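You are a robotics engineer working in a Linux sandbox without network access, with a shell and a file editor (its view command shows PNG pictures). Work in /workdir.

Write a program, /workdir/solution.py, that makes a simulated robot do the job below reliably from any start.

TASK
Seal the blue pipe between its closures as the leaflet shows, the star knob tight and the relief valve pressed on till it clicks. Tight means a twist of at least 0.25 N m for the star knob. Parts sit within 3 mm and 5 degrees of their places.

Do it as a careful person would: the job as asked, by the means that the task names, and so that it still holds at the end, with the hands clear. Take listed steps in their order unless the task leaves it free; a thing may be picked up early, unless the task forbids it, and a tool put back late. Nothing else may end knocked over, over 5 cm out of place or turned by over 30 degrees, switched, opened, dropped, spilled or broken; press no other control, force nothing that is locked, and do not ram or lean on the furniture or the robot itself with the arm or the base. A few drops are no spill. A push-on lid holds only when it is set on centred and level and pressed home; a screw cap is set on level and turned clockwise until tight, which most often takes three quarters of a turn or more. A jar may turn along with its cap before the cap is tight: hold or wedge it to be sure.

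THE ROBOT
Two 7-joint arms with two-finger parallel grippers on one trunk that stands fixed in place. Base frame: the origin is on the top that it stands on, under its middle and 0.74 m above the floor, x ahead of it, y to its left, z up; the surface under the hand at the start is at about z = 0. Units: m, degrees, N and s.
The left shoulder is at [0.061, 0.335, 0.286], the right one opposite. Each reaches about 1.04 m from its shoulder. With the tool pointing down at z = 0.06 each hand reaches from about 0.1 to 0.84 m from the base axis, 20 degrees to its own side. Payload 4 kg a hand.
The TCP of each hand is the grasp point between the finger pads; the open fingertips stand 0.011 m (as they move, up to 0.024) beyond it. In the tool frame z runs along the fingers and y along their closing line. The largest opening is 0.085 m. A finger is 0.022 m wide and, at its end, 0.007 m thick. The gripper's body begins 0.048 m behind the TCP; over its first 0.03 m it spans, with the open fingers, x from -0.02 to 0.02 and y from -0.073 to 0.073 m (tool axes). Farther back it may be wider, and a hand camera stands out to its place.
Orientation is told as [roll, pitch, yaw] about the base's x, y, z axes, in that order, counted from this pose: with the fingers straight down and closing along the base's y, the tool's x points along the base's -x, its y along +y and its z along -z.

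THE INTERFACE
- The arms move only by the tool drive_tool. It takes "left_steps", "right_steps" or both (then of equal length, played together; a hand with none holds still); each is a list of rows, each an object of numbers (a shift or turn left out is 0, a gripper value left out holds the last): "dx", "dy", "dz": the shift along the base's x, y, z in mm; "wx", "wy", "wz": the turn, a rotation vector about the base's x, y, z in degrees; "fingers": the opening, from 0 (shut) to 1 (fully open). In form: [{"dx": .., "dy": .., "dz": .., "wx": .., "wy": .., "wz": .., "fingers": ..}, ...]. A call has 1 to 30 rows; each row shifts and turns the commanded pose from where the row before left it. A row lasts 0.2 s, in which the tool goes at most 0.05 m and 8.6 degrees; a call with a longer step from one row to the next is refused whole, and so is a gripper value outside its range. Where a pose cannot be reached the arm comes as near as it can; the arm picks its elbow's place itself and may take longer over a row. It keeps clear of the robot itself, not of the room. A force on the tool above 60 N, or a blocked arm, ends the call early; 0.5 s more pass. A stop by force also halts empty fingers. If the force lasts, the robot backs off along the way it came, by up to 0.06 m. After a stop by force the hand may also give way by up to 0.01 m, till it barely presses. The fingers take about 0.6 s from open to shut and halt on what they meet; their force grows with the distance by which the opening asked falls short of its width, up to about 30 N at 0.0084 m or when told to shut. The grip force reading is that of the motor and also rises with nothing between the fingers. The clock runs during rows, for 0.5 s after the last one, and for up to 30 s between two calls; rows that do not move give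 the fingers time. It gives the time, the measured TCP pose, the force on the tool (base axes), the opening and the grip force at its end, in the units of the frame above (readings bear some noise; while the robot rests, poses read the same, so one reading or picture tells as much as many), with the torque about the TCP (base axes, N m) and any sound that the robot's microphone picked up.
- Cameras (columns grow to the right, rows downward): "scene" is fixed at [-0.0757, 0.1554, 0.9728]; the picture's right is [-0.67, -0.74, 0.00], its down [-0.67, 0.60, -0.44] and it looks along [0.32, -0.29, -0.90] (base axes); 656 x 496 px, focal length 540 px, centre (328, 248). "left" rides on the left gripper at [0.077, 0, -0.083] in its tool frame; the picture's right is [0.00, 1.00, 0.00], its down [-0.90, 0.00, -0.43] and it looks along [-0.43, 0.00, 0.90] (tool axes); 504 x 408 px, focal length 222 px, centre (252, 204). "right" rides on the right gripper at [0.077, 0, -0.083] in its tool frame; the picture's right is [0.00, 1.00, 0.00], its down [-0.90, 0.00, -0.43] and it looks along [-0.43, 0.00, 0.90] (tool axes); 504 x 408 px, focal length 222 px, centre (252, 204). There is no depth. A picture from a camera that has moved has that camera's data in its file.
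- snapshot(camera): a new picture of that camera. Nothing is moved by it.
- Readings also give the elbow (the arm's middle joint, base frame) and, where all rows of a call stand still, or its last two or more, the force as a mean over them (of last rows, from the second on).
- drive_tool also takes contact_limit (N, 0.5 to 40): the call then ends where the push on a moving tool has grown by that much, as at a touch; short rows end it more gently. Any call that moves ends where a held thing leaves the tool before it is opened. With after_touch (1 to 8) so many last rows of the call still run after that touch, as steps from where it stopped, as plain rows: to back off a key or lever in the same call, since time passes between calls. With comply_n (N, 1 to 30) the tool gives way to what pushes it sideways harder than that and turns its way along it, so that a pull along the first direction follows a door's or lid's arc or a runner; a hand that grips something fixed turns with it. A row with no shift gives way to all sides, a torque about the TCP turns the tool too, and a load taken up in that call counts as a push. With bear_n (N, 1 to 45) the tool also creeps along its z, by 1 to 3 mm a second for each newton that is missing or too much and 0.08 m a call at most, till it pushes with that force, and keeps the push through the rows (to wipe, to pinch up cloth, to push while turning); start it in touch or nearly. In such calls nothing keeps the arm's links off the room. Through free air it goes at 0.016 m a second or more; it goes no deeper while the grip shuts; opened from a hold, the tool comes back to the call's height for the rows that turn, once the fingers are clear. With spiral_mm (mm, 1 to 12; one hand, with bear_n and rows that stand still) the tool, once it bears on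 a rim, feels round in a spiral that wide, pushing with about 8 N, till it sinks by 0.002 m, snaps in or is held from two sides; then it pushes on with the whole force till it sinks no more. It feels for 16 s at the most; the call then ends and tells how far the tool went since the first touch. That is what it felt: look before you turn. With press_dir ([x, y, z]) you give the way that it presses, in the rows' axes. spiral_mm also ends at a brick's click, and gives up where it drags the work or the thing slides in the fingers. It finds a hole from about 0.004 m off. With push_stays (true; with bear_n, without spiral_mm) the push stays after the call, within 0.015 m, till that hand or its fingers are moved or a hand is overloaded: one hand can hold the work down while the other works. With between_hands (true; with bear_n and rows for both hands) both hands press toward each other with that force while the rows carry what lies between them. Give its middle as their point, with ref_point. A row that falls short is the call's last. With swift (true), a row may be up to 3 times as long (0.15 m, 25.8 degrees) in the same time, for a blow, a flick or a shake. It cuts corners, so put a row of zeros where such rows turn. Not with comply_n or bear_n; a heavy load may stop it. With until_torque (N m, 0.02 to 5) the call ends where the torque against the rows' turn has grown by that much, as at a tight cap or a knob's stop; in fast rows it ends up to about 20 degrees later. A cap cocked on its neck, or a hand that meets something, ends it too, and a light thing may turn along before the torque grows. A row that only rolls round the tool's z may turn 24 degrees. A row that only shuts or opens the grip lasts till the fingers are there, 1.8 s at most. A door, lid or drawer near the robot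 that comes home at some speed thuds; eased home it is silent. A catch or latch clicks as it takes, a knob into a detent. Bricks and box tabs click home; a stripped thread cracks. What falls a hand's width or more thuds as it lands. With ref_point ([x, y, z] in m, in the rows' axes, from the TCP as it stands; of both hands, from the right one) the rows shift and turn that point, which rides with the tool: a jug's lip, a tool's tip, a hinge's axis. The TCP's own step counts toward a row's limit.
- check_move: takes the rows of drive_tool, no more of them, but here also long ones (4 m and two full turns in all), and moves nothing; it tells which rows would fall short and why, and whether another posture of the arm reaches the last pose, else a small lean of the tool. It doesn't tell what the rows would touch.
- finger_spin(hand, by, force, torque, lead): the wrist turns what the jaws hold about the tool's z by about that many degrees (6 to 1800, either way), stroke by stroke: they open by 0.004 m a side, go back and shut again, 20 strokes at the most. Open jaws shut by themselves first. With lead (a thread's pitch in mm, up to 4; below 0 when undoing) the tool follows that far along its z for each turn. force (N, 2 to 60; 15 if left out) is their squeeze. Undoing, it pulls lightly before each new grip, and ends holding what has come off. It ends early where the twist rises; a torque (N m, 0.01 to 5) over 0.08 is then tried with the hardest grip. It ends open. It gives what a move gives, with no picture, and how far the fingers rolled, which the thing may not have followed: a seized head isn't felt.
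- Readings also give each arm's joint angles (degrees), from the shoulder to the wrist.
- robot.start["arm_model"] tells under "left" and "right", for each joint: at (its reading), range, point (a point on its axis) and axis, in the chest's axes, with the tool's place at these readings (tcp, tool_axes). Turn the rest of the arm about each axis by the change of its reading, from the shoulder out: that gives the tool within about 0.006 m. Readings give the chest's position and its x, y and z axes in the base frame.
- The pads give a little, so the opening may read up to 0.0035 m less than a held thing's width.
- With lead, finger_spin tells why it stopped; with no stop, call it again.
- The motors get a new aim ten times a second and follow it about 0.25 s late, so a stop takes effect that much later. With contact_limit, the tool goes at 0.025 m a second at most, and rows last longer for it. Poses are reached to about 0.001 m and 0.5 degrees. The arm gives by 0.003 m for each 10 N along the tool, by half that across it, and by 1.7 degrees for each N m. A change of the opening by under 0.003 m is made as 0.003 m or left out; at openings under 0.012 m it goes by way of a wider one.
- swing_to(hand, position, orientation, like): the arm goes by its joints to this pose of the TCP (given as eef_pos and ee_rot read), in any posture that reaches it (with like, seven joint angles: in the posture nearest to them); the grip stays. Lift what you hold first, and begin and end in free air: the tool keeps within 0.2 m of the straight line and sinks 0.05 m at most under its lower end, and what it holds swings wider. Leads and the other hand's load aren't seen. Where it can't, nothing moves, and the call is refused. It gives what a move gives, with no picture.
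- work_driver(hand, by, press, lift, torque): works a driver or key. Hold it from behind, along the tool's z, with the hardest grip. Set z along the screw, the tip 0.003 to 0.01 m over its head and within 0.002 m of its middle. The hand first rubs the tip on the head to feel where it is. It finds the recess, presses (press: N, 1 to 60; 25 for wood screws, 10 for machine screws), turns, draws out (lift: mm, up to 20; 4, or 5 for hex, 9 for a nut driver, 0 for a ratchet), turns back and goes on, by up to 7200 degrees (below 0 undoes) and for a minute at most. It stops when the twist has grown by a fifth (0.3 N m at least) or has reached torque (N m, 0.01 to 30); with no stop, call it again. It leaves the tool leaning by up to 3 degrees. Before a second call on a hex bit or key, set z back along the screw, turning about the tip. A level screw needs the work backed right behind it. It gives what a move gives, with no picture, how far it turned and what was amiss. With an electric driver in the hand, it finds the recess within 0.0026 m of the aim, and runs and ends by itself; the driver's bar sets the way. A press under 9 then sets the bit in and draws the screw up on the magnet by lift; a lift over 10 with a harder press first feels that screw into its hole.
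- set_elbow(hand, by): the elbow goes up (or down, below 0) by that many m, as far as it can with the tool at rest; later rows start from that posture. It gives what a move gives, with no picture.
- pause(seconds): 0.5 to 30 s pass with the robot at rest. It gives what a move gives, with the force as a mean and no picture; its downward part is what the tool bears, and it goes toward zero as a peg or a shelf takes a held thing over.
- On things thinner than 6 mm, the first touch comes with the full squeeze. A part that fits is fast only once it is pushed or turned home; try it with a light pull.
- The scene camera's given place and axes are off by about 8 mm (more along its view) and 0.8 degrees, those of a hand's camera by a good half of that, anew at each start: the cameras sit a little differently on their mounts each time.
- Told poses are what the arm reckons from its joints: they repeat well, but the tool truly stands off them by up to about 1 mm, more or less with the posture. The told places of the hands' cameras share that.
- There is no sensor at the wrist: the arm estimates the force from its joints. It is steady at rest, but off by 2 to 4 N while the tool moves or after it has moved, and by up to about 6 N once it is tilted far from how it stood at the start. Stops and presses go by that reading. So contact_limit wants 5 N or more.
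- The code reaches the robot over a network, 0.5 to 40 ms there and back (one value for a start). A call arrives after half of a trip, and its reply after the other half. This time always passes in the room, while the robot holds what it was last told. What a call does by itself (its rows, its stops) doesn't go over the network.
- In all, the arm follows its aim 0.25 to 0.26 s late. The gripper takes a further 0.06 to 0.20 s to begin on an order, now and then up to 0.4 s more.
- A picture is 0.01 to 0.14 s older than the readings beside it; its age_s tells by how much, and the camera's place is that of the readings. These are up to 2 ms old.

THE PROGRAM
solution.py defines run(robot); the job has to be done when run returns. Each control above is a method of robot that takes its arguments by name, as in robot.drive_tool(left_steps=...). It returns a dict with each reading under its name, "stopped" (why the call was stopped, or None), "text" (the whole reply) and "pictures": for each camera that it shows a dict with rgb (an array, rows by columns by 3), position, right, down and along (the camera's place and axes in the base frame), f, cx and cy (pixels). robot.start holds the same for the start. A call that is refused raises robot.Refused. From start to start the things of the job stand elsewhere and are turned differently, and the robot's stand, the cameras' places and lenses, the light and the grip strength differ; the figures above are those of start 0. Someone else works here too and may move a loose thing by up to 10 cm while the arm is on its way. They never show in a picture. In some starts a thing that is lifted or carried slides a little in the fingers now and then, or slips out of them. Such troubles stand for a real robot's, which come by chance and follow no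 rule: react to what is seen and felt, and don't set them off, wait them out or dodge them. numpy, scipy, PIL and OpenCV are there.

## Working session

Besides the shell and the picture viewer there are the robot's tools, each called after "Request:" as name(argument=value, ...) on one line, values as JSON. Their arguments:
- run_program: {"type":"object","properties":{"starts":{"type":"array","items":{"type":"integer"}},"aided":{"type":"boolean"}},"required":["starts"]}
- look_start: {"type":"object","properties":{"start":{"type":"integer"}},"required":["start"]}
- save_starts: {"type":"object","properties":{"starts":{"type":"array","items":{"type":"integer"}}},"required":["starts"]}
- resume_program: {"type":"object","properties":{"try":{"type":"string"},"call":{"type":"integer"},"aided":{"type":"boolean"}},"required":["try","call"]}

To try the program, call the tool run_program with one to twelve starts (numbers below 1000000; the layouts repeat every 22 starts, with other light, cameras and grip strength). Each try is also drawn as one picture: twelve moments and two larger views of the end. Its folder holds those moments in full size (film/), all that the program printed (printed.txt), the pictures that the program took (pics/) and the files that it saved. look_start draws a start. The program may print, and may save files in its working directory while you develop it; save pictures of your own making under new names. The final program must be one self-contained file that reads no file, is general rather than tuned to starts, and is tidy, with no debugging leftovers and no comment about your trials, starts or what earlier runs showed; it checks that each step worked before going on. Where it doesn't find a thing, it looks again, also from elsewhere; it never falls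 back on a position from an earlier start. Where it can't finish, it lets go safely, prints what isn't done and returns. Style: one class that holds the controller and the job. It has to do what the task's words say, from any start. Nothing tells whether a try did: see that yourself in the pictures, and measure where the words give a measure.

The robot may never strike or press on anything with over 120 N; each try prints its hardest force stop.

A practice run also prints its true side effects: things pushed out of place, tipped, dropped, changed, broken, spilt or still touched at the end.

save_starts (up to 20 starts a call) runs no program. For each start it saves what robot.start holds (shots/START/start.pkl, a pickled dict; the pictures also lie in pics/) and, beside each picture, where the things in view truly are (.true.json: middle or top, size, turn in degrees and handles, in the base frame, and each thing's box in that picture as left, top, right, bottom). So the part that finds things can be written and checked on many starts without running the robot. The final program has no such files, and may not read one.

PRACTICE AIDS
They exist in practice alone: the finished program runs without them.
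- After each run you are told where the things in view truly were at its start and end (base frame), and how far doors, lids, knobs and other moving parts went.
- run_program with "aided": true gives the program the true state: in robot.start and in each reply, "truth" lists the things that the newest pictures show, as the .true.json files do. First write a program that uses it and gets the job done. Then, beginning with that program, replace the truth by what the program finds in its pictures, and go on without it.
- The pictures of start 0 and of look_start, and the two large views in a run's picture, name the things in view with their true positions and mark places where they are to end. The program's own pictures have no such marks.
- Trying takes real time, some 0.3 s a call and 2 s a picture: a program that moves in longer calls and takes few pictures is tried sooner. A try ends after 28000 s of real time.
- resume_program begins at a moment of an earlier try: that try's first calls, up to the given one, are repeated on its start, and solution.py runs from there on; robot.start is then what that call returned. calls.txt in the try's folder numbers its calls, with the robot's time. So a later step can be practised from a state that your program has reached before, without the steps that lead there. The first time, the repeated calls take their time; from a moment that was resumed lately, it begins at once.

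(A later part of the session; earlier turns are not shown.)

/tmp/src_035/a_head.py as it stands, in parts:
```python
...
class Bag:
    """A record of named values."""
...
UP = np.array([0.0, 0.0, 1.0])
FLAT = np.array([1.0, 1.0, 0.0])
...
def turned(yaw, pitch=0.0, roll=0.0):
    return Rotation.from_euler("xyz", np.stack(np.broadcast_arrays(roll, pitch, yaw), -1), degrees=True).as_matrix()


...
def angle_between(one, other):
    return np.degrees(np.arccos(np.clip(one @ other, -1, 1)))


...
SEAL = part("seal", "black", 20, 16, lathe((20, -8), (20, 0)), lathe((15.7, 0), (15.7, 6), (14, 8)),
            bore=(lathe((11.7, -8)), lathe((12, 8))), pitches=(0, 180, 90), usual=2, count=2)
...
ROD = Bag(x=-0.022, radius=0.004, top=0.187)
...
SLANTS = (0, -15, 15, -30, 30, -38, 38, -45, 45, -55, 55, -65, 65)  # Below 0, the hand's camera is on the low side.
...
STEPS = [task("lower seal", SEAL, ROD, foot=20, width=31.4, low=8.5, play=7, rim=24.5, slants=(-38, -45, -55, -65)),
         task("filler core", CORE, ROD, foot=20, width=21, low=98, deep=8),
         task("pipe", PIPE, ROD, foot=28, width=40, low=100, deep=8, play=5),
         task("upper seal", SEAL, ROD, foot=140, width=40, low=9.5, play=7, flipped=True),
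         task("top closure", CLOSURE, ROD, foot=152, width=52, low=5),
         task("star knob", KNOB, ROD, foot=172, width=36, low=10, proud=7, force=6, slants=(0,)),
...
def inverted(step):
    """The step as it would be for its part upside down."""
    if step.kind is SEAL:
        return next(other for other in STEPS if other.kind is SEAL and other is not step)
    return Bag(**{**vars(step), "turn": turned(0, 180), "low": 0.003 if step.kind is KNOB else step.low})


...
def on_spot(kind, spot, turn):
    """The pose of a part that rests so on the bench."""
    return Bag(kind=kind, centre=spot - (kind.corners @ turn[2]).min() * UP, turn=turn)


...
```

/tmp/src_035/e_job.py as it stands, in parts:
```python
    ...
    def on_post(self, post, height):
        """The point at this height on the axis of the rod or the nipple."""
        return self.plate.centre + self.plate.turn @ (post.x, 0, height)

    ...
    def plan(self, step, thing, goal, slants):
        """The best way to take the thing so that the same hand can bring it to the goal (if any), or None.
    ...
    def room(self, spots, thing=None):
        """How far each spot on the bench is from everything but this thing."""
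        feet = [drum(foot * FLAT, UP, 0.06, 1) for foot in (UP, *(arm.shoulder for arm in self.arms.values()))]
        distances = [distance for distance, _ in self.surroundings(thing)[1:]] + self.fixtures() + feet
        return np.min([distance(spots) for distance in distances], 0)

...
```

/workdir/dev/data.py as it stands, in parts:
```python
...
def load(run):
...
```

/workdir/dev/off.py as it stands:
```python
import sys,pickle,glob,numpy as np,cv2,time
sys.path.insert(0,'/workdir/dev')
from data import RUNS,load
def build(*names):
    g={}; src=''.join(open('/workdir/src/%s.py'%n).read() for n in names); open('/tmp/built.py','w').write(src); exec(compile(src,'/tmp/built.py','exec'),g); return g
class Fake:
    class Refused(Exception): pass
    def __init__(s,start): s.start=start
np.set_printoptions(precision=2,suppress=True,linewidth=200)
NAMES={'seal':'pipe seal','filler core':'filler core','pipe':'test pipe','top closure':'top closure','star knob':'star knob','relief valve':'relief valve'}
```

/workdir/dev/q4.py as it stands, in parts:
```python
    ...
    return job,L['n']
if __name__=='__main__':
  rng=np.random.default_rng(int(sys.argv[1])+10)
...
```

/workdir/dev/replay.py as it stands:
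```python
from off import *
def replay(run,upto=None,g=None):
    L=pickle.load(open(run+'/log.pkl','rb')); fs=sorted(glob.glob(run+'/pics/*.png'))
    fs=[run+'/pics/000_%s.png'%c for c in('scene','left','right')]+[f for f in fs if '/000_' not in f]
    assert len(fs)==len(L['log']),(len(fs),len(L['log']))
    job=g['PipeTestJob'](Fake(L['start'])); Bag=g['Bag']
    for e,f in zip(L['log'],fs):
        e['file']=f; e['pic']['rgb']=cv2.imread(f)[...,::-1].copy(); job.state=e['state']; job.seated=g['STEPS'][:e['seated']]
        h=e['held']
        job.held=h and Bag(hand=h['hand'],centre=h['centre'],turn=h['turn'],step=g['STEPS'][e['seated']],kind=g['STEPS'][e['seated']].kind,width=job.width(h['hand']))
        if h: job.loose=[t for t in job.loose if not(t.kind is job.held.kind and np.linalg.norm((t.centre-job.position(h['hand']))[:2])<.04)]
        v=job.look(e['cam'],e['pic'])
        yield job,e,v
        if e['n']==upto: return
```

View /tmp/v.png

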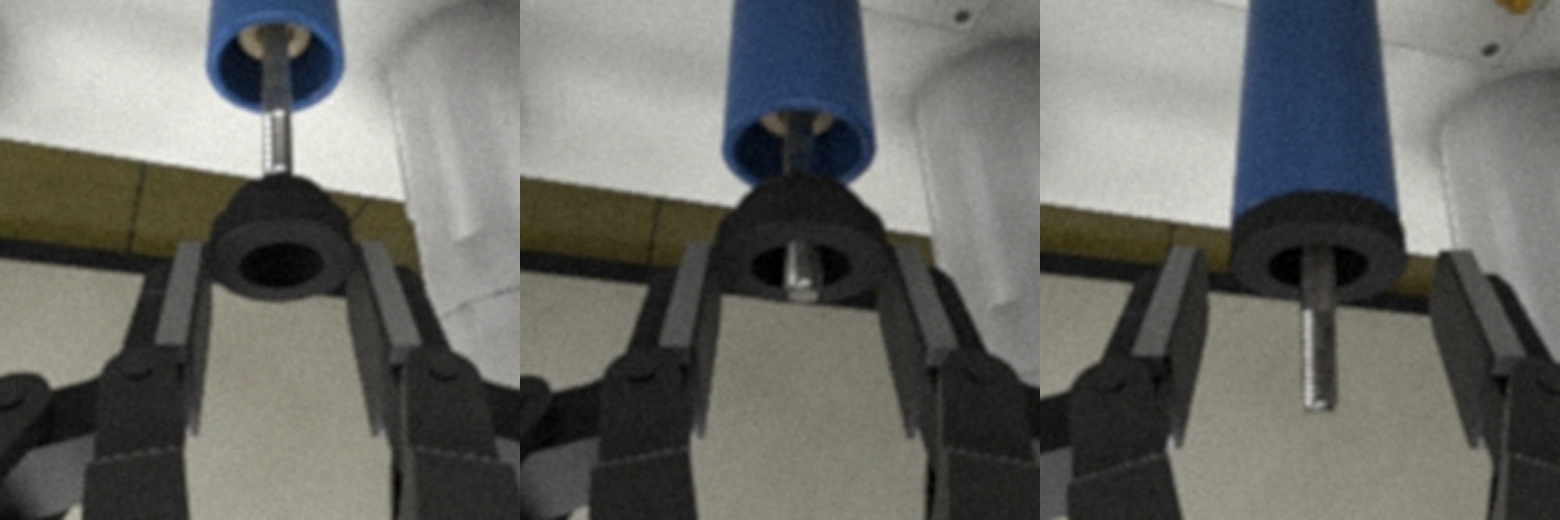

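```bash
cd /workdir; ls runs/037_start73/pics | grep png | sed -n 35,52p | tr '\n' ' '; python3 -c "
import cv2,numpy as np,glob
f=sorted(x for x in glob.glob('runs/037_start73/pics/*.png') if '/000' not in x)
n=[int(l.split()[0]) for l in open('runs/037_start73/calls.txt') if 'snapshot' in l]
m=dict(zip(n,f)); print(m[127],m[130],m[133])
a=[cv2.imread(n) for n in ('runs/037_start56/pics/027_right.png','runs/037_start56/pics/030_right.png','runs/037_start56/pics/057_left.png','runs/037_start56/pics/060_left.png',m[127],m[130])]
a=[cv2.resize(x[150:350,152:352],None,fx=2.5,fy=2.5,interpolation=cv2.INTER_CUBIC) for x in a]
cv2.imwrite('/tmp/v.png',np.vstack([np.hstack(a[0::2]),np.hstack(a[1::2])]))"
```

```text
104_left.png 106_left.png 110_left.png 115_left.png 116_scene.png 124_left.png 126_left.png 128_scene.png 132_left.png 133_scene.png 142_left.png 144_left.png 147_left.png 150_left.png 153_left.png 156_scene.png 159_left.png 160_scene.png runs/037_start73/pics/150_left.png runs/037_start73/pics/153_left.png runs/037_start73/pics/156_scene.png
```

View /tmp/v.png

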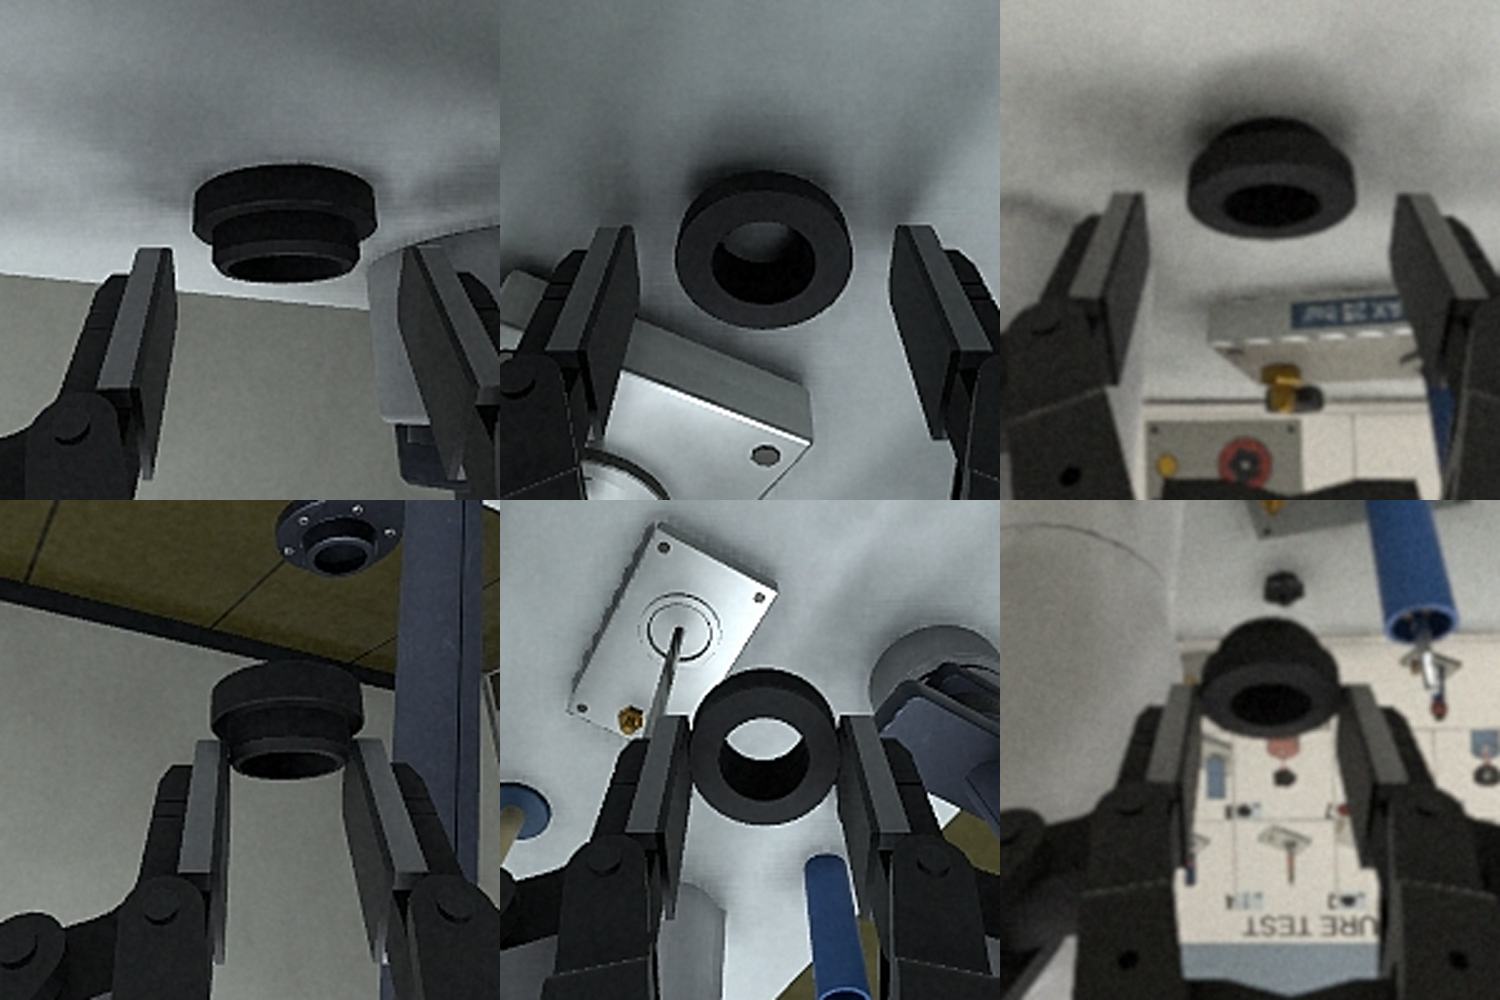

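```bash
cd /workdir/dev; ls; cat > u1.py <<'E'
from off import *
g=build('a_head','b_robot','c_see','d_move','e_job'); globals().update({k:v for k,v in g.items() if k[0]!='_'})
from replay import replay
for job,e,v in replay('../runs/038_start56',2,g): pass
for t in job.loose: print(t.kind.name,1000*t.centre,round(t.error*1000,1),angle_between(t.turn[:,2],UP))
E
python3 u1.py; sed -n 1,14p ../runs/038_start56/printed.txt | cut -c1-700
```

```text
S.npy
am6.py
c1.py
c2.py
c3.py
c4.py
cache.py
cal.pkl
collect.py
core1.py
crop.py
data.py
det.pkl
ed.py
exp1.py
fitgrip.py
g1.py
g10.py
g2.py
g3.py
g4.py
g5.py
g6.py
g7.py
g8.py
g9.py
h1.py
h2.py
h3.py
h4.py
h5.py
h6.py
i1.py
inject.py
job1.py
job2.py
kin0.py
lib0.py
m1.py
m2.py
meas.py
mk.sh
mkres.py
mont.py
mt.py
n2.py
n3.py
n4.py
near.pkl
near.py
o1.py
o2.py
o3.py
o4.py
o5.py
o6.py
o7.py
o8.py
o9.py
off.py
ov.py
ov2.py
ovh.py
p1.py
pl1.py
q1.py
q2.py
q3.py
q4.py
q5.py
q6.py
q7.py
q8.py
q9.py
r1.py
r2.py
r3.py
r4.py
replay.py
rows.pkl
rows2.pkl
rows3.pkl
s1.py
s2.py
show.sh
tr.py
tri.py
truth.py
u1.py
vis1.py
z_debug.py
z_drag.py
z_drop.py
z_edge.py
z_flip.py
z_seal.py
z_torque.py
peg [231.26 278.74   4.  ] 2.0 0.0
seal [185.32 -54.33   8.  ] 1.8 180.0
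seal [ 12.44 100.78   8.  ] 2.8 0.0
star knob [ 175.6  -166.46   11.5 ] 1.7 1.4787793334710982e-06
top closure [  41.09 -234.91   10.  ] 1.8 0.0
pipe [-38.52 205.68  60.  ] 2.8 0.0
filler core [231.51 278.85  65.  ] 1.7 0.0
relief valve [ 316.09 -186.68   20.  ] 1.6 0.0
   LOOK 0 scene 0.8s noplate [(0.11, 0.92)]
         *valve[ 312. -182.] p0 q0.87 l0.14 u32.4 e[-5.6  3.6 -0. ] | *peg[231. 287.] p0 q0.78 l0.15 u31.7 | *core[230. 286.] p0 q0.66 l0.15 u30.7 e[-3.2  7.3 -0. ]
   LOOK 0 left 0.5s noplate [(0.17, 0.31)]
         valve[ 312. -182.] p0 q0.87 l0.14 u32.4 | peg[231. 287.] p0 q0.78 l0.15 u31.7 | core[230. 286.] p0 q0.66 l0.15 u30.7
   LOOK 0 right 0.4s noplate [(0.17, 1.0)]
         *valve[ 316. -187.] p0 q0.79 l0.15 u1.6 e[-1.9 -0.7  0. ] | peg[231. 287.] p0 q0.78 l0.15 u31.7 | core[230. 286.] p0 q0.66 l0.15 u30.7
      3.9 l swing_to dev1 -> [285.8 291.9 352.7] [0.1, 29.9, 0.6] F [1.1, 0.3, 0.1] w 85.3 0.1 
   LOOK 1 left 1.0s plate q0.83 s1.00 u2.5 [188.3  68.9] yaw90.6 e[-0.7 -0.1 -0.5]
         *peg[231. 279.] p0 q0.94 l0.15 u2.0 | *seal[ 12. 101.] p0 q0.93 l0.15 u2.8 e[-1.6 -0.2 -0. ] | *pipe[-39. 206.] p0 q0.90 l0.15 u2.8 e[-1.5 -0.3 -0. ] | *knob[ 174. -165.] p0 q0.90 l0.15 u4.0 e[-0.7  0.  -0.5] | *core[232. 279.] p0 q0.87 l0.15 u1.7 e[-1.5 -0.1 -0. ] | *seal[184. -53.] p180 q0.86 l0.15 u3.1 e[-0.7  0.4 -0. ] | *valve[ 316. -187.] p0 q0.79 l0.15 u1.6 e[-1.9 -0.7  0. ] | *closure[  40. -234.] p0 q0.70 l0.15 u13.6 e[-2.  -1.1  0. ]
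      7.1 r swing_to dev0 -> [303.5  32.3 252.1] [8.8, 12.2, 27.5] F [-0.4, -1.2, -1.6] w 85.3 0.0 
      8.2 r swing_to dev2 -> [200.9  -1.9 254.3] [11.1, 24.4, 41.3] F [-1.6, -0.9, -2.4] w 85.3 0.1 
     10.3 r swing_to dev2 -> [ 137.5 -134.7  276.5] [0.0, 45.0, 41.2] F [0.1, -1.7, 0.2] w 85.3 0.1 
   LOOK 2 right 0.6s noplate [(0.9, 0.16)]
         peg[231. 279.] p0 q0.94 l0.15 u2.0 | *seal[185. -54.] p180 q0.92 l0.15 u1.8 e[ 0.3 -1.3 -0. ] | seal[ 12. 101.] p0 q0.93 l0.15 u2.8 | *knob[ 176. -166.] p0 q0.91 l0.15 u1.7 e[ 0.6 -1.5 -0.5] | *closure[  41. -235.] p0 q0.91 l0.15 u1.8 e[-0.9 -1.9 -0. ] | pipe[-39. 206.] p0 q0.90 l0.15 u2.8 | core[232. 279.] p0 q0.87 l0.15 u1.7 | valve[ 316. -187.] p0 q0.79 l0.15 u1.6
```

```bash
cd /workdir; python3 -c "
import cv2,numpy as np
a=[cv2.imread(n) for n in ('runs/037_start56/pics/039_right.png','runs/037_start56/pics/080_scene.png')]
cv2.imwrite('/tmp/v.png',np.hstack([cv2.resize(a[0],(988,800),interpolation=cv2.INTER_CUBIC),cv2.resize(a[1][230:480,150:500],(1120,800),interpolation=cv2.INTER_CUBIC)]))"
```

```text
(no output)
```

View /tmp/v.png

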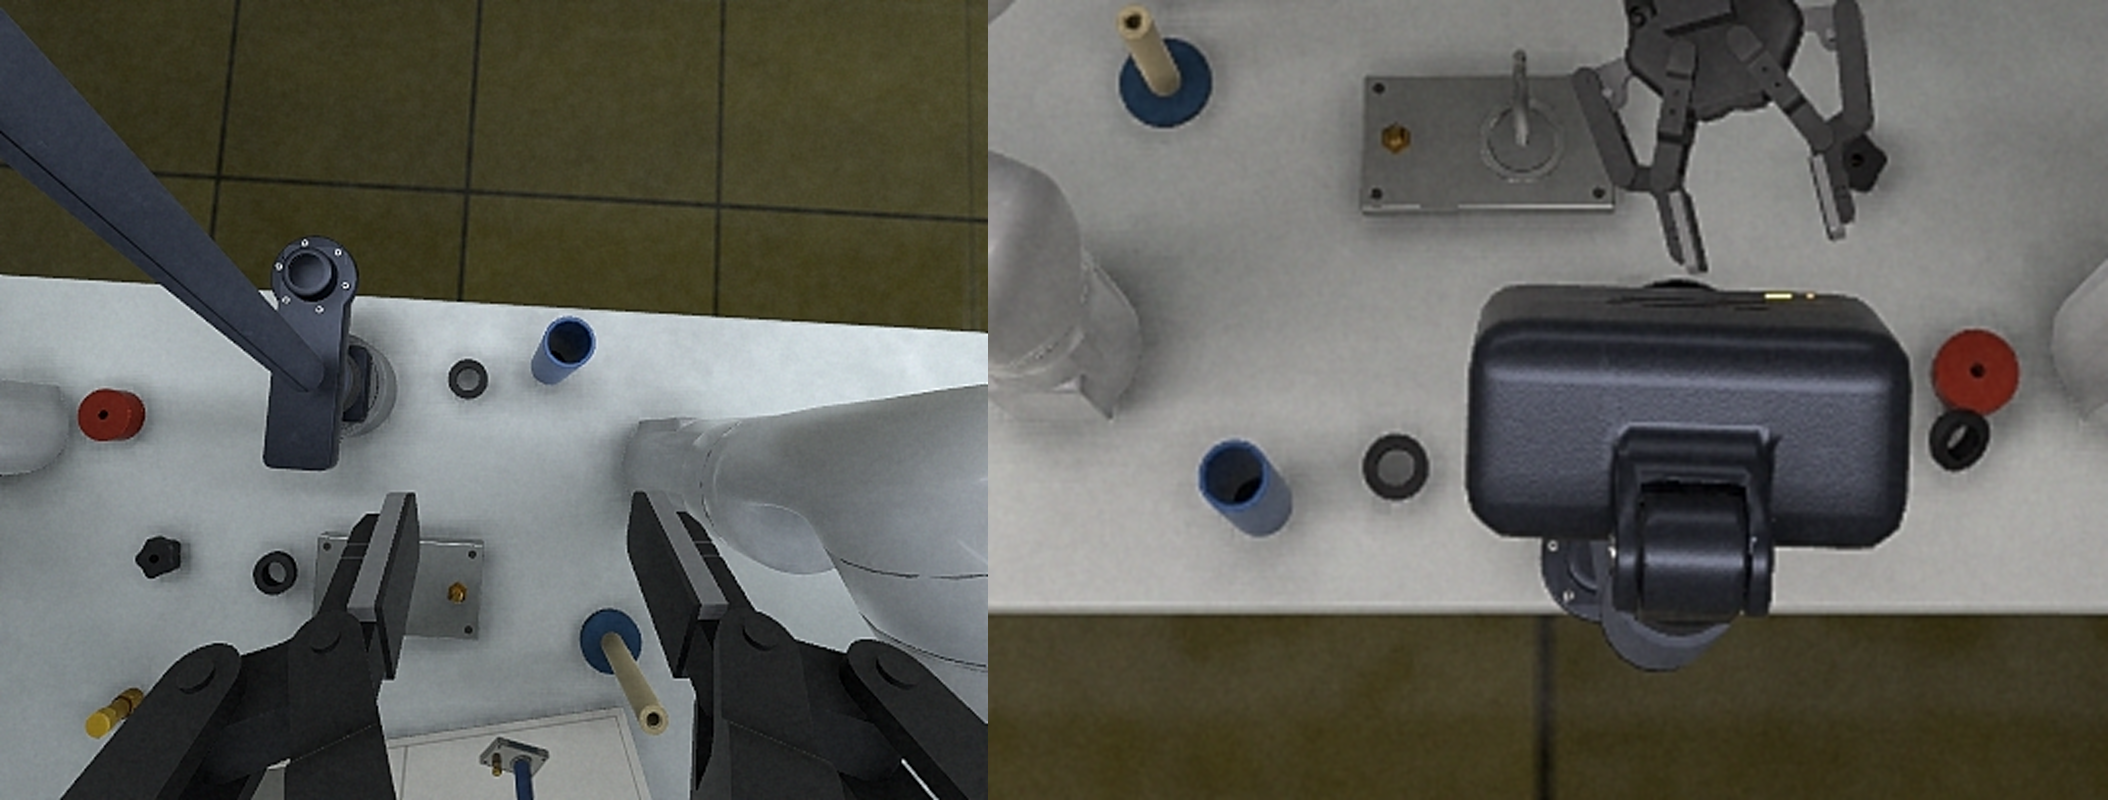

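```bash
cd /workdir/dev; cat z_drop.py; cat z_drag.py | head -60; for d in ../runs/*; do [ -f $d/log.pkl ] && echo -n "$(basename $d) "; done; ls ../shots | tr '\n' ' '; cat data.py | head -40
```

```text
# ---- test: let go of parts in mid-air
_DROP={}
_SEED=1; _P=.4
def _init(s,r,robot):
    g=np.random.default_rng([_SEED,int(abs(s.position('left')).sum()*1e4)])
    for st in STEPS:
        if g.random()<_P: _DROP[st.name]=(g.choice(['lift','lift','way','post']),g.random(3))
    print('DROPS',_DROP)
_wrap('__init__',_init)
def _letgo(s,mode):
    h=s.held
    if h and _DROP.get(h.step.name,[0])[0]==mode:
        r=_DROP.pop(h.step.name)[1]
        if mode=='post': s.drive(h.hand,s.position(h.hand)+0.05*(r-.5)*FLAT-0.03*r[2]*UP)
        print('LETGO',h.step.name,mode,1000*s.foot_height())
        s.call('drive_tool',**{h.hand+'_steps':[{'fingers':(h.width+0.006)/0.085},{},{},{}]})
_old_rise=PipeTestJob.rise
def _rise(s,hand):
    h=s.held
    if h and h.hand==hand and _DROP.get(h.step.name,[0])[0]=='lift':
        s.drive(hand,s.position(hand)+(0.05+0.15*_DROP[h.step.name][1][0])*UP); _letgo(s,'lift')
    _old_rise(s,hand)
PipeTestJob.rise=_rise
_old_swing=PipeTestJob.swing
def _swing(s,hand,a,b):
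    h=s.held
    if h and h.hand==hand and _DROP.get(h.step.name,[0])[0]=='way':
        _old_swing(s,hand,a,(a+b)/2); _letgo(s,'way')
    _old_swing(s,hand,a,b)
PipeTestJob.swing=_swing
_wrap('carry',lambda s,r,*a:_letgo(s,'post'))
def _truth(s,r,*a):
    print('  TRUTH',[(x['name'],x['centre'],x.get('tilt')) for x in _LOG[-1]['truth'] or [] if s.fallen and x['name']==_NAMES[s.fallen[-1].name]])
_wrap('recover',_truth)

# ---- test: drag flat parts
_old_assemble=PipeTestJob.assemble
def _tr(name): return [(x['centre'],x.get('tilt')) for x in _LOG[-1]['truth'] or [] if x['name']==_NAMES[name]]
def _assemble(s,step):
    for k in (0,3,4,5):
        st=STEPS[k]; s.survey([st.kind])
        t=[t for t in s.believed(st.kind) if t.turn[2]@st.turn[2]>0.5][0]
        print('  TRUTH before',st.name,t.centre*1000)
        s.attempt(s.nudge,st,t); print('  TRUTH after',_tr(st.kind.name))
    raise SystemExit
PipeTestJob.assemble=_assemble
_run2=_run
def _run(robot):
    try: _run2(robot)
    except SystemExit: pass
011_start1 011_start16 011_start3 012_start0 012_start10 012_start11 012_start2 012_start4 012_start5 012_start7 012_start8 012_start9 013_start12 013_start13 013_start14 013_start15 013_start17 013_start18 013_start19 013_start20 013_start21 013_start28 014_start8 015_start8 016_start8 017_start8 018_start8 019_start1 019_start2 019_start3 019_start8 020_start11 020_start13 020_start3 020_start4 020_start5 020_start9 021_start13 021_start15 021_start19 021_start20 021_start4 021_start5 021_start6 021_start9 022_start10 022_start16 022_start17 022_start18 022_start3 022_start5 025_start10 025_start18 026_start23 026_start24 026_start26 026_start28 026_start29 026_start30 027_start1 027_start6 027_start8 028_start12 028_start6 028_start8 029_start12 029_start23 029_start24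 029_start26 029_start28 029_start30 030_start12 031_start12 032_start12 032_start23 033_start12 033_start23 034_start1 034_start10 034_start23 034_start24 034_start26 034_start4 036_start47 036_start49 038_start56 038_start73 0 1 10 11 12 13 14 15 16 17 18 19 2 20 21 22 23 24 25 26 27 28 29 3 30 31 32 33 34 35 36 37 38 4 41 5 6 7 8 9 import pickle,glob,cv2,numpy as np,os
RUNS=sorted(glob.glob('/workdir/runs/01[123]_start*'),key=lambda r:int(r.split('start')[1]))
def load(run):
    L=pickle.load(open(run+'/log.pkl','rb')); fs=sorted(glob.glob(run+'/pics/*.png'))
    fs=[run+'/pics/000_%s.png'%c for c in('scene','left','right')]+[f for f in fs if '/000_' not in f]
    assert len(fs)==len(L['log']),(run,len(fs),len(L['log']))
    for e,f in zip(L['log'],fs):
        assert f.endswith(e['cam']+'.png'); e['file']=f
        e['pic']={k:(v if v is None or v.ndim else v.item()) for k,v in e['pic'].items()}; e['pic']['rgb']=cv2.imread(f)[...,::-1].copy()
    L['n']=int(run.split('start')[1])
    if L['n'] in(2,20):
        L['log']=[e for e in L['log'] if e['state']['time_s']<22]
    L['start']['pictures']={e['cam']:e['pic'] for e in L['log'][:3]}
    return L
import fitgrip as fg
from scipy.spatial.transform import Rotation as Rot
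def cam(L,e):
    c=dict(e['pic']); c['cx']-=.5;c['cy']-=.5
    if e['cam']=='scene': return c
    d=pickle.load(open('/workdir/dev/cal.pkl','rb'))[L['n'],e['cam']]; A=np.array([c['right'],c['down'],c['along']]); T=A.T@fg.A0
    c['position']=np.array(e['state'][e['cam']+'_eef_pos'])+T@(fg.C0+d[:3]-[-.0002,0,.0004])
    c['right'],c['down'],c['along']=Rot.from_rotvec(d[3:6]).as_matrix()@A@(T@Rot.from_rotvec([0,np.radians(.12),0]).as_matrix()@T.T).T
    return c
```

```bash
cd /workdir/dev; cat > scenes.py <<'E'
from off import *
from replay import replay
import os,re
def make():
    g=build('a_head','b_robot','c_see','d_move','e_job'); out={}
    for d in sorted(glob.glob('../runs/0[1-3]*_start*'))[::-1]:
        n=int(d.split('start')[1])%22
        if n in out or not os.path.exists(d+'/log.pkl'): continue
        try:
            for job,e,v in replay(d,12,g):
                if job.plate and job.leaflet and len(job.loose)>=8 and max(t.error for t in job.loose)<.006 or e['held']: break
        except Exception as x: print(d,x); continue
        if len(job.loose)<8 or e['held']: print(d,len(job.loose)); continue
        B=lambda b,*k:{x:getattr(b,x) for x in k}
        out[n]=dict(start=job.robot.start,state=job.state,plate=B(job.plate,'centre','turn','error'),leaflet=B(job.leaflet,'centre','turn','error'),wall=B(job.wall,'centre','turn'),
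            loose=[dict(name=t.kind.name,**B(t,'centre','turn','error','credit','lead')) for t in job.loose])
        print(n,d,len(job.loose),flush=True)
    pickle.dump(out,open('scenes.pkl','wb'))
def scene(g,n):
    s=pickle.load(open('/workdir/dev/scenes.pkl','rb'))[n]; Bag=g['Bag']; job=g['PipeTestJob'](Fake(s['start'])); job.state=s['state']
    job.plate,job.leaflet,job.wall=(Bag(**s[k]) for k in('plate','leaflet','wall'))
    K={k.name:k for k in g['PARTS']}
    job.loose=[Bag(kind=K[t.pop('name')],**t) for t in s['loose']]
    for t in job.loose: t.error=min(t.error,.0025)
    for m in job.mounts.values(): m.origin=np.array([.077,0,-.083]); m.axes=np.array([[0,1,0],[-.9,0,-.43],[-.43,0,.9]])
    return job
if __name__=='__main__': make()
E
time python3 scenes.py
```

```text
7 ../runs/038_start73 8
12 ../runs/038_start56 8
5 ../runs/036_start49 8
3 ../runs/036_start47 8
4 ../runs/034_start4 8
2 ../runs/034_start24 8
1 ../runs/034_start23 8
../runs/034_start10 8
8 ../runs/029_start30 8
6 ../runs/029_start28 8
18 ../runs/025_start18 8
../runs/025_start10 8
17 ../runs/022_start17 8
16 ../runs/022_start16 8
../runs/022_start10 8
9 ../runs/021_start9 8
20 ../runs/021_start20 8
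19 ../runs/021_start19 8
15 ../runs/021_start15 8
13 ../runs/021_start13 8
11 ../runs/020_start11 8
../runs/013_start21 'seated'
../runs/013_start14 'seated'
../runs/012_start10 'seated'
../runs/012_start0 'seated'
real	2m29.665s
user	2m23.613s
sys	0m3.807s
```

```bash
cd /workdir/dev; cat > u2.py <<'E'
from off import *
from scenes import scene
g=build('a_head','b_robot','c_see','d_move','e_job'); globals().update({k:v for k,v in g.items() if k[0]!='_'})
def cases(n,count,seed=0):
    rnd=np.random.default_rng([n,seed])
    for k in (0,3,4,5):
        for _ in range(count):
            job=scene(g,n); st=STEPS[k]
            for s in STEPS[:k+1]:
                t=next(t for t in job.loose if t.kind is s.kind and (s.kind is not SEAL or t.turn[2,2]*s.turn[2,2]>0)); job.loose.remove(t)
            job.seated=STEPS[:k]
            while 1:
                p=(t.centre+rnd.random()**2*(job.on_post(ROD,0)-t.centre)+rnd.normal(size=3)*.04)*FLAT
                if p[0]>-.08 and job.room(p[None]+.008*UP)[0]>st.kind.radius: break
            turn=turned(rnd.random()*360,180*(rnd.random()<.5))
            thing=on_spot(st.kind,p,turn); thing.error=.002; job.loose.append(thing)
            yield job,k,(st if turn[2,2]*st.turn[2,2]>0 else inverted(st)),thing
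if __name__=='__main__':
    ns=sorted(pickle.load(open('scenes.pkl','rb')))[int(sys.argv[1])::2]; out=[]
    for n in ns:
        for i,(job,k,st,thing) in enumerate(cases(n,12)):
            ok=any(job.plan(st,thing,None,[s]) for s in SLANTS); why=''
            if not ok:
                L=job.loose; job.loose=[thing]; why='loose' if any(job.plan(st,thing,None,[s]) for s in SLANTS) else 'fixed'; job.loose=L
                print(n,i,STEPS[k].name,st is STEPS[k],(1000*thing.centre).round(),why,'room',round(1000*job.room(thing.centre[None],thing)[0]),flush=True)
            out.append((n,i,k,ok,why))
    pickle.dump(out,open('/tmp/u2_%s.pkl'%sys.argv[1],'wb'))
    print(len(out),sum(not o[3] for o in out))
E
export OMP_NUM_THREADS=1 OPENBLAS_NUM_THREADS=1; (python3 u2.py 0 > /tmp/u2_0.txt &  python3 u2.py 1 > /tmp/u2_1.txt; wait); cat /tmp/u2_?.txt
```

```text
5 15 upper seal True [97.  9.  8.] fixed room 31
5 42 star knob False [231.  60.  12.] fixed room 21
12 4 lower seal True [65. 62.  8.] fixed room 30
12 29 top closure False [109.  16.  10.] fixed room 35
12 39 star knob True [100.  13.  11.] fixed room 40
17 36 star knob True [92. 13. 12.] fixed room 33
17 42 star knob False [80. 15. 12.] fixed room 21
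17 45 star knob True [33. 76. 12.] fixed room 23
17 46 star knob True [66. 64. 12.] fixed room 32
432 9
2 1 lower seal False [ 66. 249.   8.] loose room 22
2 21 upper seal False [ 79. -25.   8.] fixed room 23Traceback (most recent call last):
  File "/workdir/dev/u2.py", line 10, in cases
    t=next(t for t in job.loose if t.kind is s.kind and (s.kind is not SEAL or t.turn[2,2]*s.turn[2,2]>0)); job.loose.remove(t)
StopIteration

The above exception was the direct cause of the following exception:

Traceback (most recent call last):
  File "/workdir/dev/u2.py", line 21, in <module>
    for i,(job,k,st,thing) in enumerate(cases(n,12)):
                              ~~~~~~~~~^^^^^^^^^^^^^
RuntimeError: generator raised StopIteration
```

```bash
cd /workdir; awk '/LOOK/{l=$2" "$3} /seal\[/{n=split($0,a,"|"); for(i=1;i<=n;i++) if(a[i]~/\*seal/) print l,a[i]}' runs/038_start73/printed.txt | tail -32; cd dev; python3 -c "
import pickle,numpy as np
S=pickle.load(open('scenes.pkl','rb'))
for n,s in sorted(S.items()):
    w=s['wall']; nn=w['turn'][:,1]; print(n,'wall dist',round(w['centre']@nn,3),'dir',round(np.degrees(np.arctan2(nn[1],nn[0]))),'deepest part',round(max((w['centre']-t['centre'])@nn for t in s['loose']),3),'min x',round(min(t['centre'][0] for t in s['loose']),3), 'min along',round(min(t['centre']@nn for t in s['loose']),3))
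"
```

```text
4 left          *seal[  41. -111.] p0 q0.89 l0.15 u1.9 e[-1.1 -0.2 -0. ] 
4 left  *seal[   7. -227.] p180 q0.84 l0.15 u2.0 e[-1.  -0.1 -0. ] 
6 right  *seal[  41. -111.] p0 q0.89 l0.15 u1.9 e[-1.1 -0.2 -0. ] 
8 left  *seal[  42. -111.] p0 q0.81 l0.15 u2.5 e[-0.4  0.2 -0. ] 
9 left  *seal[  42. -111.] p0 q0.89 l0.15 u1.3 e[ 0.  -0.3 -0. ] 
10 left  *seal[  42. -111.] p0 q0.82 l0.15 u1.4 e[ 0.   0.1 -0. ] 
11 left  *seal[  42. -111.] p0 q0.82 l0.15 u1.4 e[ 0.   0.1 -0. ] 
16 left  *seal[   7. -227.] p180 q0.84 l0.15 u2.0 e[-1.  -0.1 -0. ] 
17 left  *seal[   7. -227.] p180 q0.84 l0.15 u2.0 e[-1.  -0.1 -0. ] 
18 left  *seal[   7. -227.] p180 q0.84 l0.15 u2.0 e[-1.  -0.1 -0. ] 
19 left  *seal[   7. -227.] p180 q0.84 l0.15 u2.0 e[-1.  -0.1 -0. ] 
20 left  *seal[   7. -227.] p180 q0.84 l0.15 u2.0 e[-1.  -0.1 -0. ] 
25 left  *seal[   9. -227.] p180 q0.83 l0.15 u2.3 e[ 0.7  0.2 -0. ] 
26 left  *seal[   9. -226.] p180 q0.86 l0.15 u2.9 e[ 0.7  0.6 -0. ] 
27 left  *seal[   8. -226.] p180 q0.85 l0.15 u2.8 e[ 0.5  0.9 -0. ] 
28 left  *seal[   8. -226.] p180 q0.87 l0.15 u3.0 e[ 0.2  0.6 -0. ] 
35 left  *seal[   8. -227.] p180 q0.89 l0.15 u1.5 e[-0.1 -0.4 -0. ] 
36 left  *seal[   8. -227.] p180 q0.84 l0.15 u1.3 e[-0.2 -0.1 -0. ] 
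37 left  *seal[   8. -227.] p180 q0.78 l0.15 u1.2 e[-0.3 -0.1 -0. ]
38 left  *seal[   7. -227.] p180 q0.91 l0.15 u2.0 e[-0.6 -0.1 -0. ] 
48 scene  *seal[ -47. -455.] p90 q0.56 l0.15 u87.4 e[-205.4 -278.4   -8. ]
78 left  *seal[-126.  745.] p90 q0.51 l0.08 u1.9 e[-284.4  922.    -8. ]
86 left  *seal[-122.   24.] p89 q0.52 l0.04 u4.7 e[-279.8  201.    -8. ]
87 scene  *seal[-122.   24.] p89 q0.52 l0.04 u4.7 e[-279.8  201.    -8. ]
88 left  *seal[-123.   13.] p90 q0.31 l0.04 u1.9 e[-281.2  189.9   -8. ]
89 scene  *seal[-123.   13.] p90 q0.31 l0.04 u1.9 e[-281.2  189.9   -8. ]
90 scene  *seal[-123.   13.] p90 q0.31 l0.04 u1.9 e[-281.2  189.9   -8. ]
91 scene  *seal[-123.   13.] p90 q0.31 l0.04 u1.9 e[-281.2  189.9   -8. ]
92 scene  *seal[-123.   13.] p90 q0.31 l0.04 u1.9 e[-281.2  189.9   -8. ]
93 scene  *seal[-123.   13.] p90 q0.31 l0.04 u1.9 e[-281.2  189.9   -8. ]
94 scene  *seal[-123.   13.] p90 q0.31 l0.04 u1.9 e[-281.2  189.9   -8. ]
95 scene  *seal[-123.   13.] p90 q0.31 l0.04 u1.9 e[-281.2  189.9   -8. ]
1 wall dist 0.691 dir 2 deepest part 0.572 min x 0.126 min along 0.12
2 wall dist 0.624 dir 1 deepest part 0.638 min x -0.01 min along -0.013
3 wall dist 0.466 dir 45 deepest part 0.571 min x 0.059 min along -0.104
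4 wall dist 0.664 dir 0 deepest part 0.662 min x 0.003 min along 0.002
5 wall dist 0.614 dir 2 deepest part 0.612 min x 0.009 min along 0.002
6 wall dist 0.666 dir -1 deepest part 0.627 min x 0.041 min along 0.039
7 wall dist 0.621 dir 0 deepest part 0.614 min x 0.007 min along 0.006
8 wall dist 0.672 dir 0 deepest part 0.633 min x 0.038 min along 0.039
9 wall dist 0.669 dir 0 deepest part 0.586 min x 0.083 min along 0.084
11 wall dist 0.62 dir 0 deepest part 0.63 min x -0.009 min along -0.01
12 wall dist 0.619 dir 0 deepest part 0.656 min x -0.039 min along -0.037
13 wall dist 0.677 dir 0 deepest part 0.615 min x 0.059 min along 0.062
15 wall dist 0.671 dir 0 deepest part 0.638 min x 0.033 min along 0.033
16 wall dist 0.342 dir -178 deepest part 0.656 min x 0.019 min along -0.314
17 wall dist 0.622 dir 0 deepest part 0.657 min x -0.036 min along -0.035
18 wall dist 0.475 dir 45 deepest part 0.647 min x 0.161 min along -0.172
19 wall dist 0.668 dir 0 deepest part 0.639 min x 0.029 min along 0.029
20 wall dist 0.597 dir 3 deepest part 0.59 min x 0.02 min along 0.007
```

```bash
cd /workdir/dev; cat > u3.py <<'E'
from off import *
g=build('a_head','b_robot','c_see','d_move','e_job'); globals().update({k:v for k,v in g.items() if k[0]!='_'})
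from data import load
L=pickle.load(open('../runs/038_start73/log.pkl','rb')); fs=sorted(f for f in glob.glob('../runs/038_start73/pics/*.png') if '/000_' not in f)
ims=[]
for n,p in ((48,(-47,-455,20)),(78,(-126,745,20)),(86,(-122,24,20)),(88,(-123,13,20))):
    e=L['log'][n+2]; im=cv2.imread(fs[n-1]); c=e['pic']; l=np.array([c['right'],c['down'],c['along']])@(np.array(p)/1000-c['position']); u=l[:2]/l[2]*c['f']+[c['cx'],c['cy']]
    cv2.circle(im,tuple(int(x) for x in u),25,(255,0,255),1); ims.append(cv2.resize(im,(756,612)))
cv2.imwrite('/tmp/v.png',np.vstack([np.hstack(ims[:2]),np.hstack(ims[2:])]))
E
python3 u3.py
```

```text
(no output)
```

View /tmp/v.png

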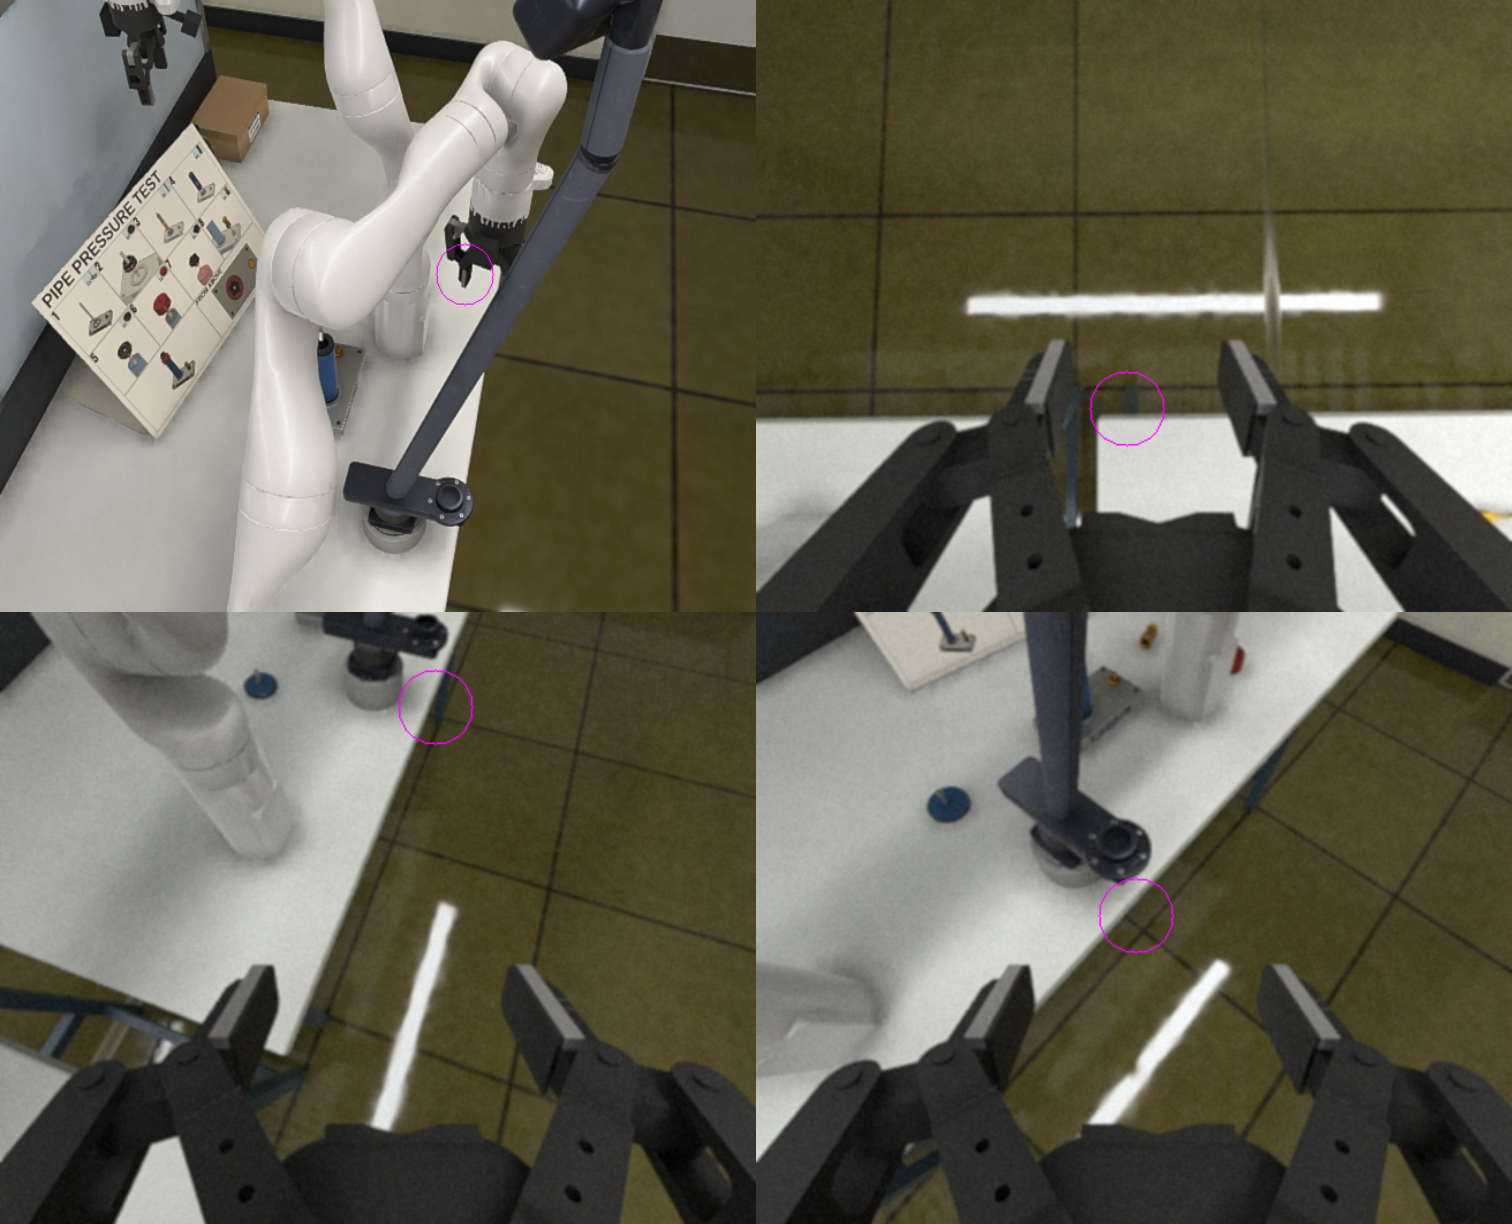

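```bash
cd /workdir; grep -H "SEAT" runs/02[5-9]*/printed.txt runs/03*/printed.txt | python3 -c "
import sys,re,collections,numpy as np
D=collections.defaultdict(list)
for l in sys.stdin:
    m=re.search(r'runs/(\w+)/.*SEAT (.*) foot.* q([\d.]+) s',l); D[m[2]].append((float(m[3]),m[1]))
for k,v in D.items(): v.sort(); print(k,len(v),v[:5],'median',v[len(v)//2][0])
"; cat dev/q6.py; grep -h "not on its post" -r runs/*/printed.txt | sort | uniq -c
```

```text
lower seal 149 [(0.41, '032_start12'), (0.47, '029_start24'), (0.5, '026_start24'), (0.58, '032_start23'), (0.59, '032_start23')] median 0.71
filler core 63 [(0.48, '029_start24'), (0.57, '034_start4'), (0.57, '038_start73'), (0.6, '029_start30'), (0.6, '033_start23')] median 0.64
pipe 26 [(0.64, '036_start47'), (0.65, '025_start18'), (0.69, '029_start28'), (0.7, '034_start10'), (0.72, '025_start10')] median 0.76
upper seal 24 [(0.54, '025_start18'), (0.54, '036_start49'), (0.56, '029_start12'), (0.56, '038_start56'), (0.57, '036_start47')] median 0.63
top closure 24 [(0.48, '029_start30'), (0.5, '026_start26'), (0.5, '034_start26'), (0.51, '028_start12'), (0.51, '029_start24')] median 0.7
star knob 38 [(0.61, '034_start4'), (0.62, '029_start23'), (0.63, '028_start12'), (0.67, '026_start26'), (0.67, '029_start26')] median 0.82
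relief valve 32 [(0.56, '029_start24'), (0.56, '034_start10'), (0.56, '034_start24'), (0.6, '025_start18'), (0.61, '034_start23')] median 0.69
import pickle,glob,sys,numpy as np
for r in sorted(glob.glob('/workdir/runs/02[1-9]_*'))+sorted(glob.glob('/workdir/runs/03[2-9]_*')) if len(sys.argv)<2 else sorted(glob.glob('/workdir/runs/'+sys.argv[1])):
    try: L=pickle.load(open(r+'/log.pkl','rb'))['log']
    except Exception: continue
    out={}; rod=None
    for e in L:
        T=e['truth'] or []
        for x in T:
            if x['name']=='bottom closure':
                a=np.radians(x['yaw']); rod=np.array(x['centre'][:2])-.022*np.array([np.cos(a),np.sin(a)])
        if rod is None or e['held']: continue
        for x in T:
            c=np.array(x['centre'])
            if np.linalg.norm(c[:2]-rod)<.012 and x['name']!='bottom closure':
                nm=x['name'].split()[-1]+('U' if c[2]>.1 and 'seal' in x['name'] else '')
                t=x.get('tilt',0); t=min(t,180-t)
                out.setdefault(nm,{})[e['seated']]='%d:%.0f/z%.0f/T%d'%(e['seated'],1000*np.linalg.norm(c[:2]-rod),1000*c[2],t)
    print(r.split('/')[-1]); 
    for k in (sys.argv[2].split(',') if len(sys.argv)>2 else ['seal']): print('     ',k,' '.join(out.get(k,{}).values()))
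      1 Setback: the relief valve is not on its post
      1 Setback: the star knob is not on its post
      1 Setback: the upper seal is not on its post
```

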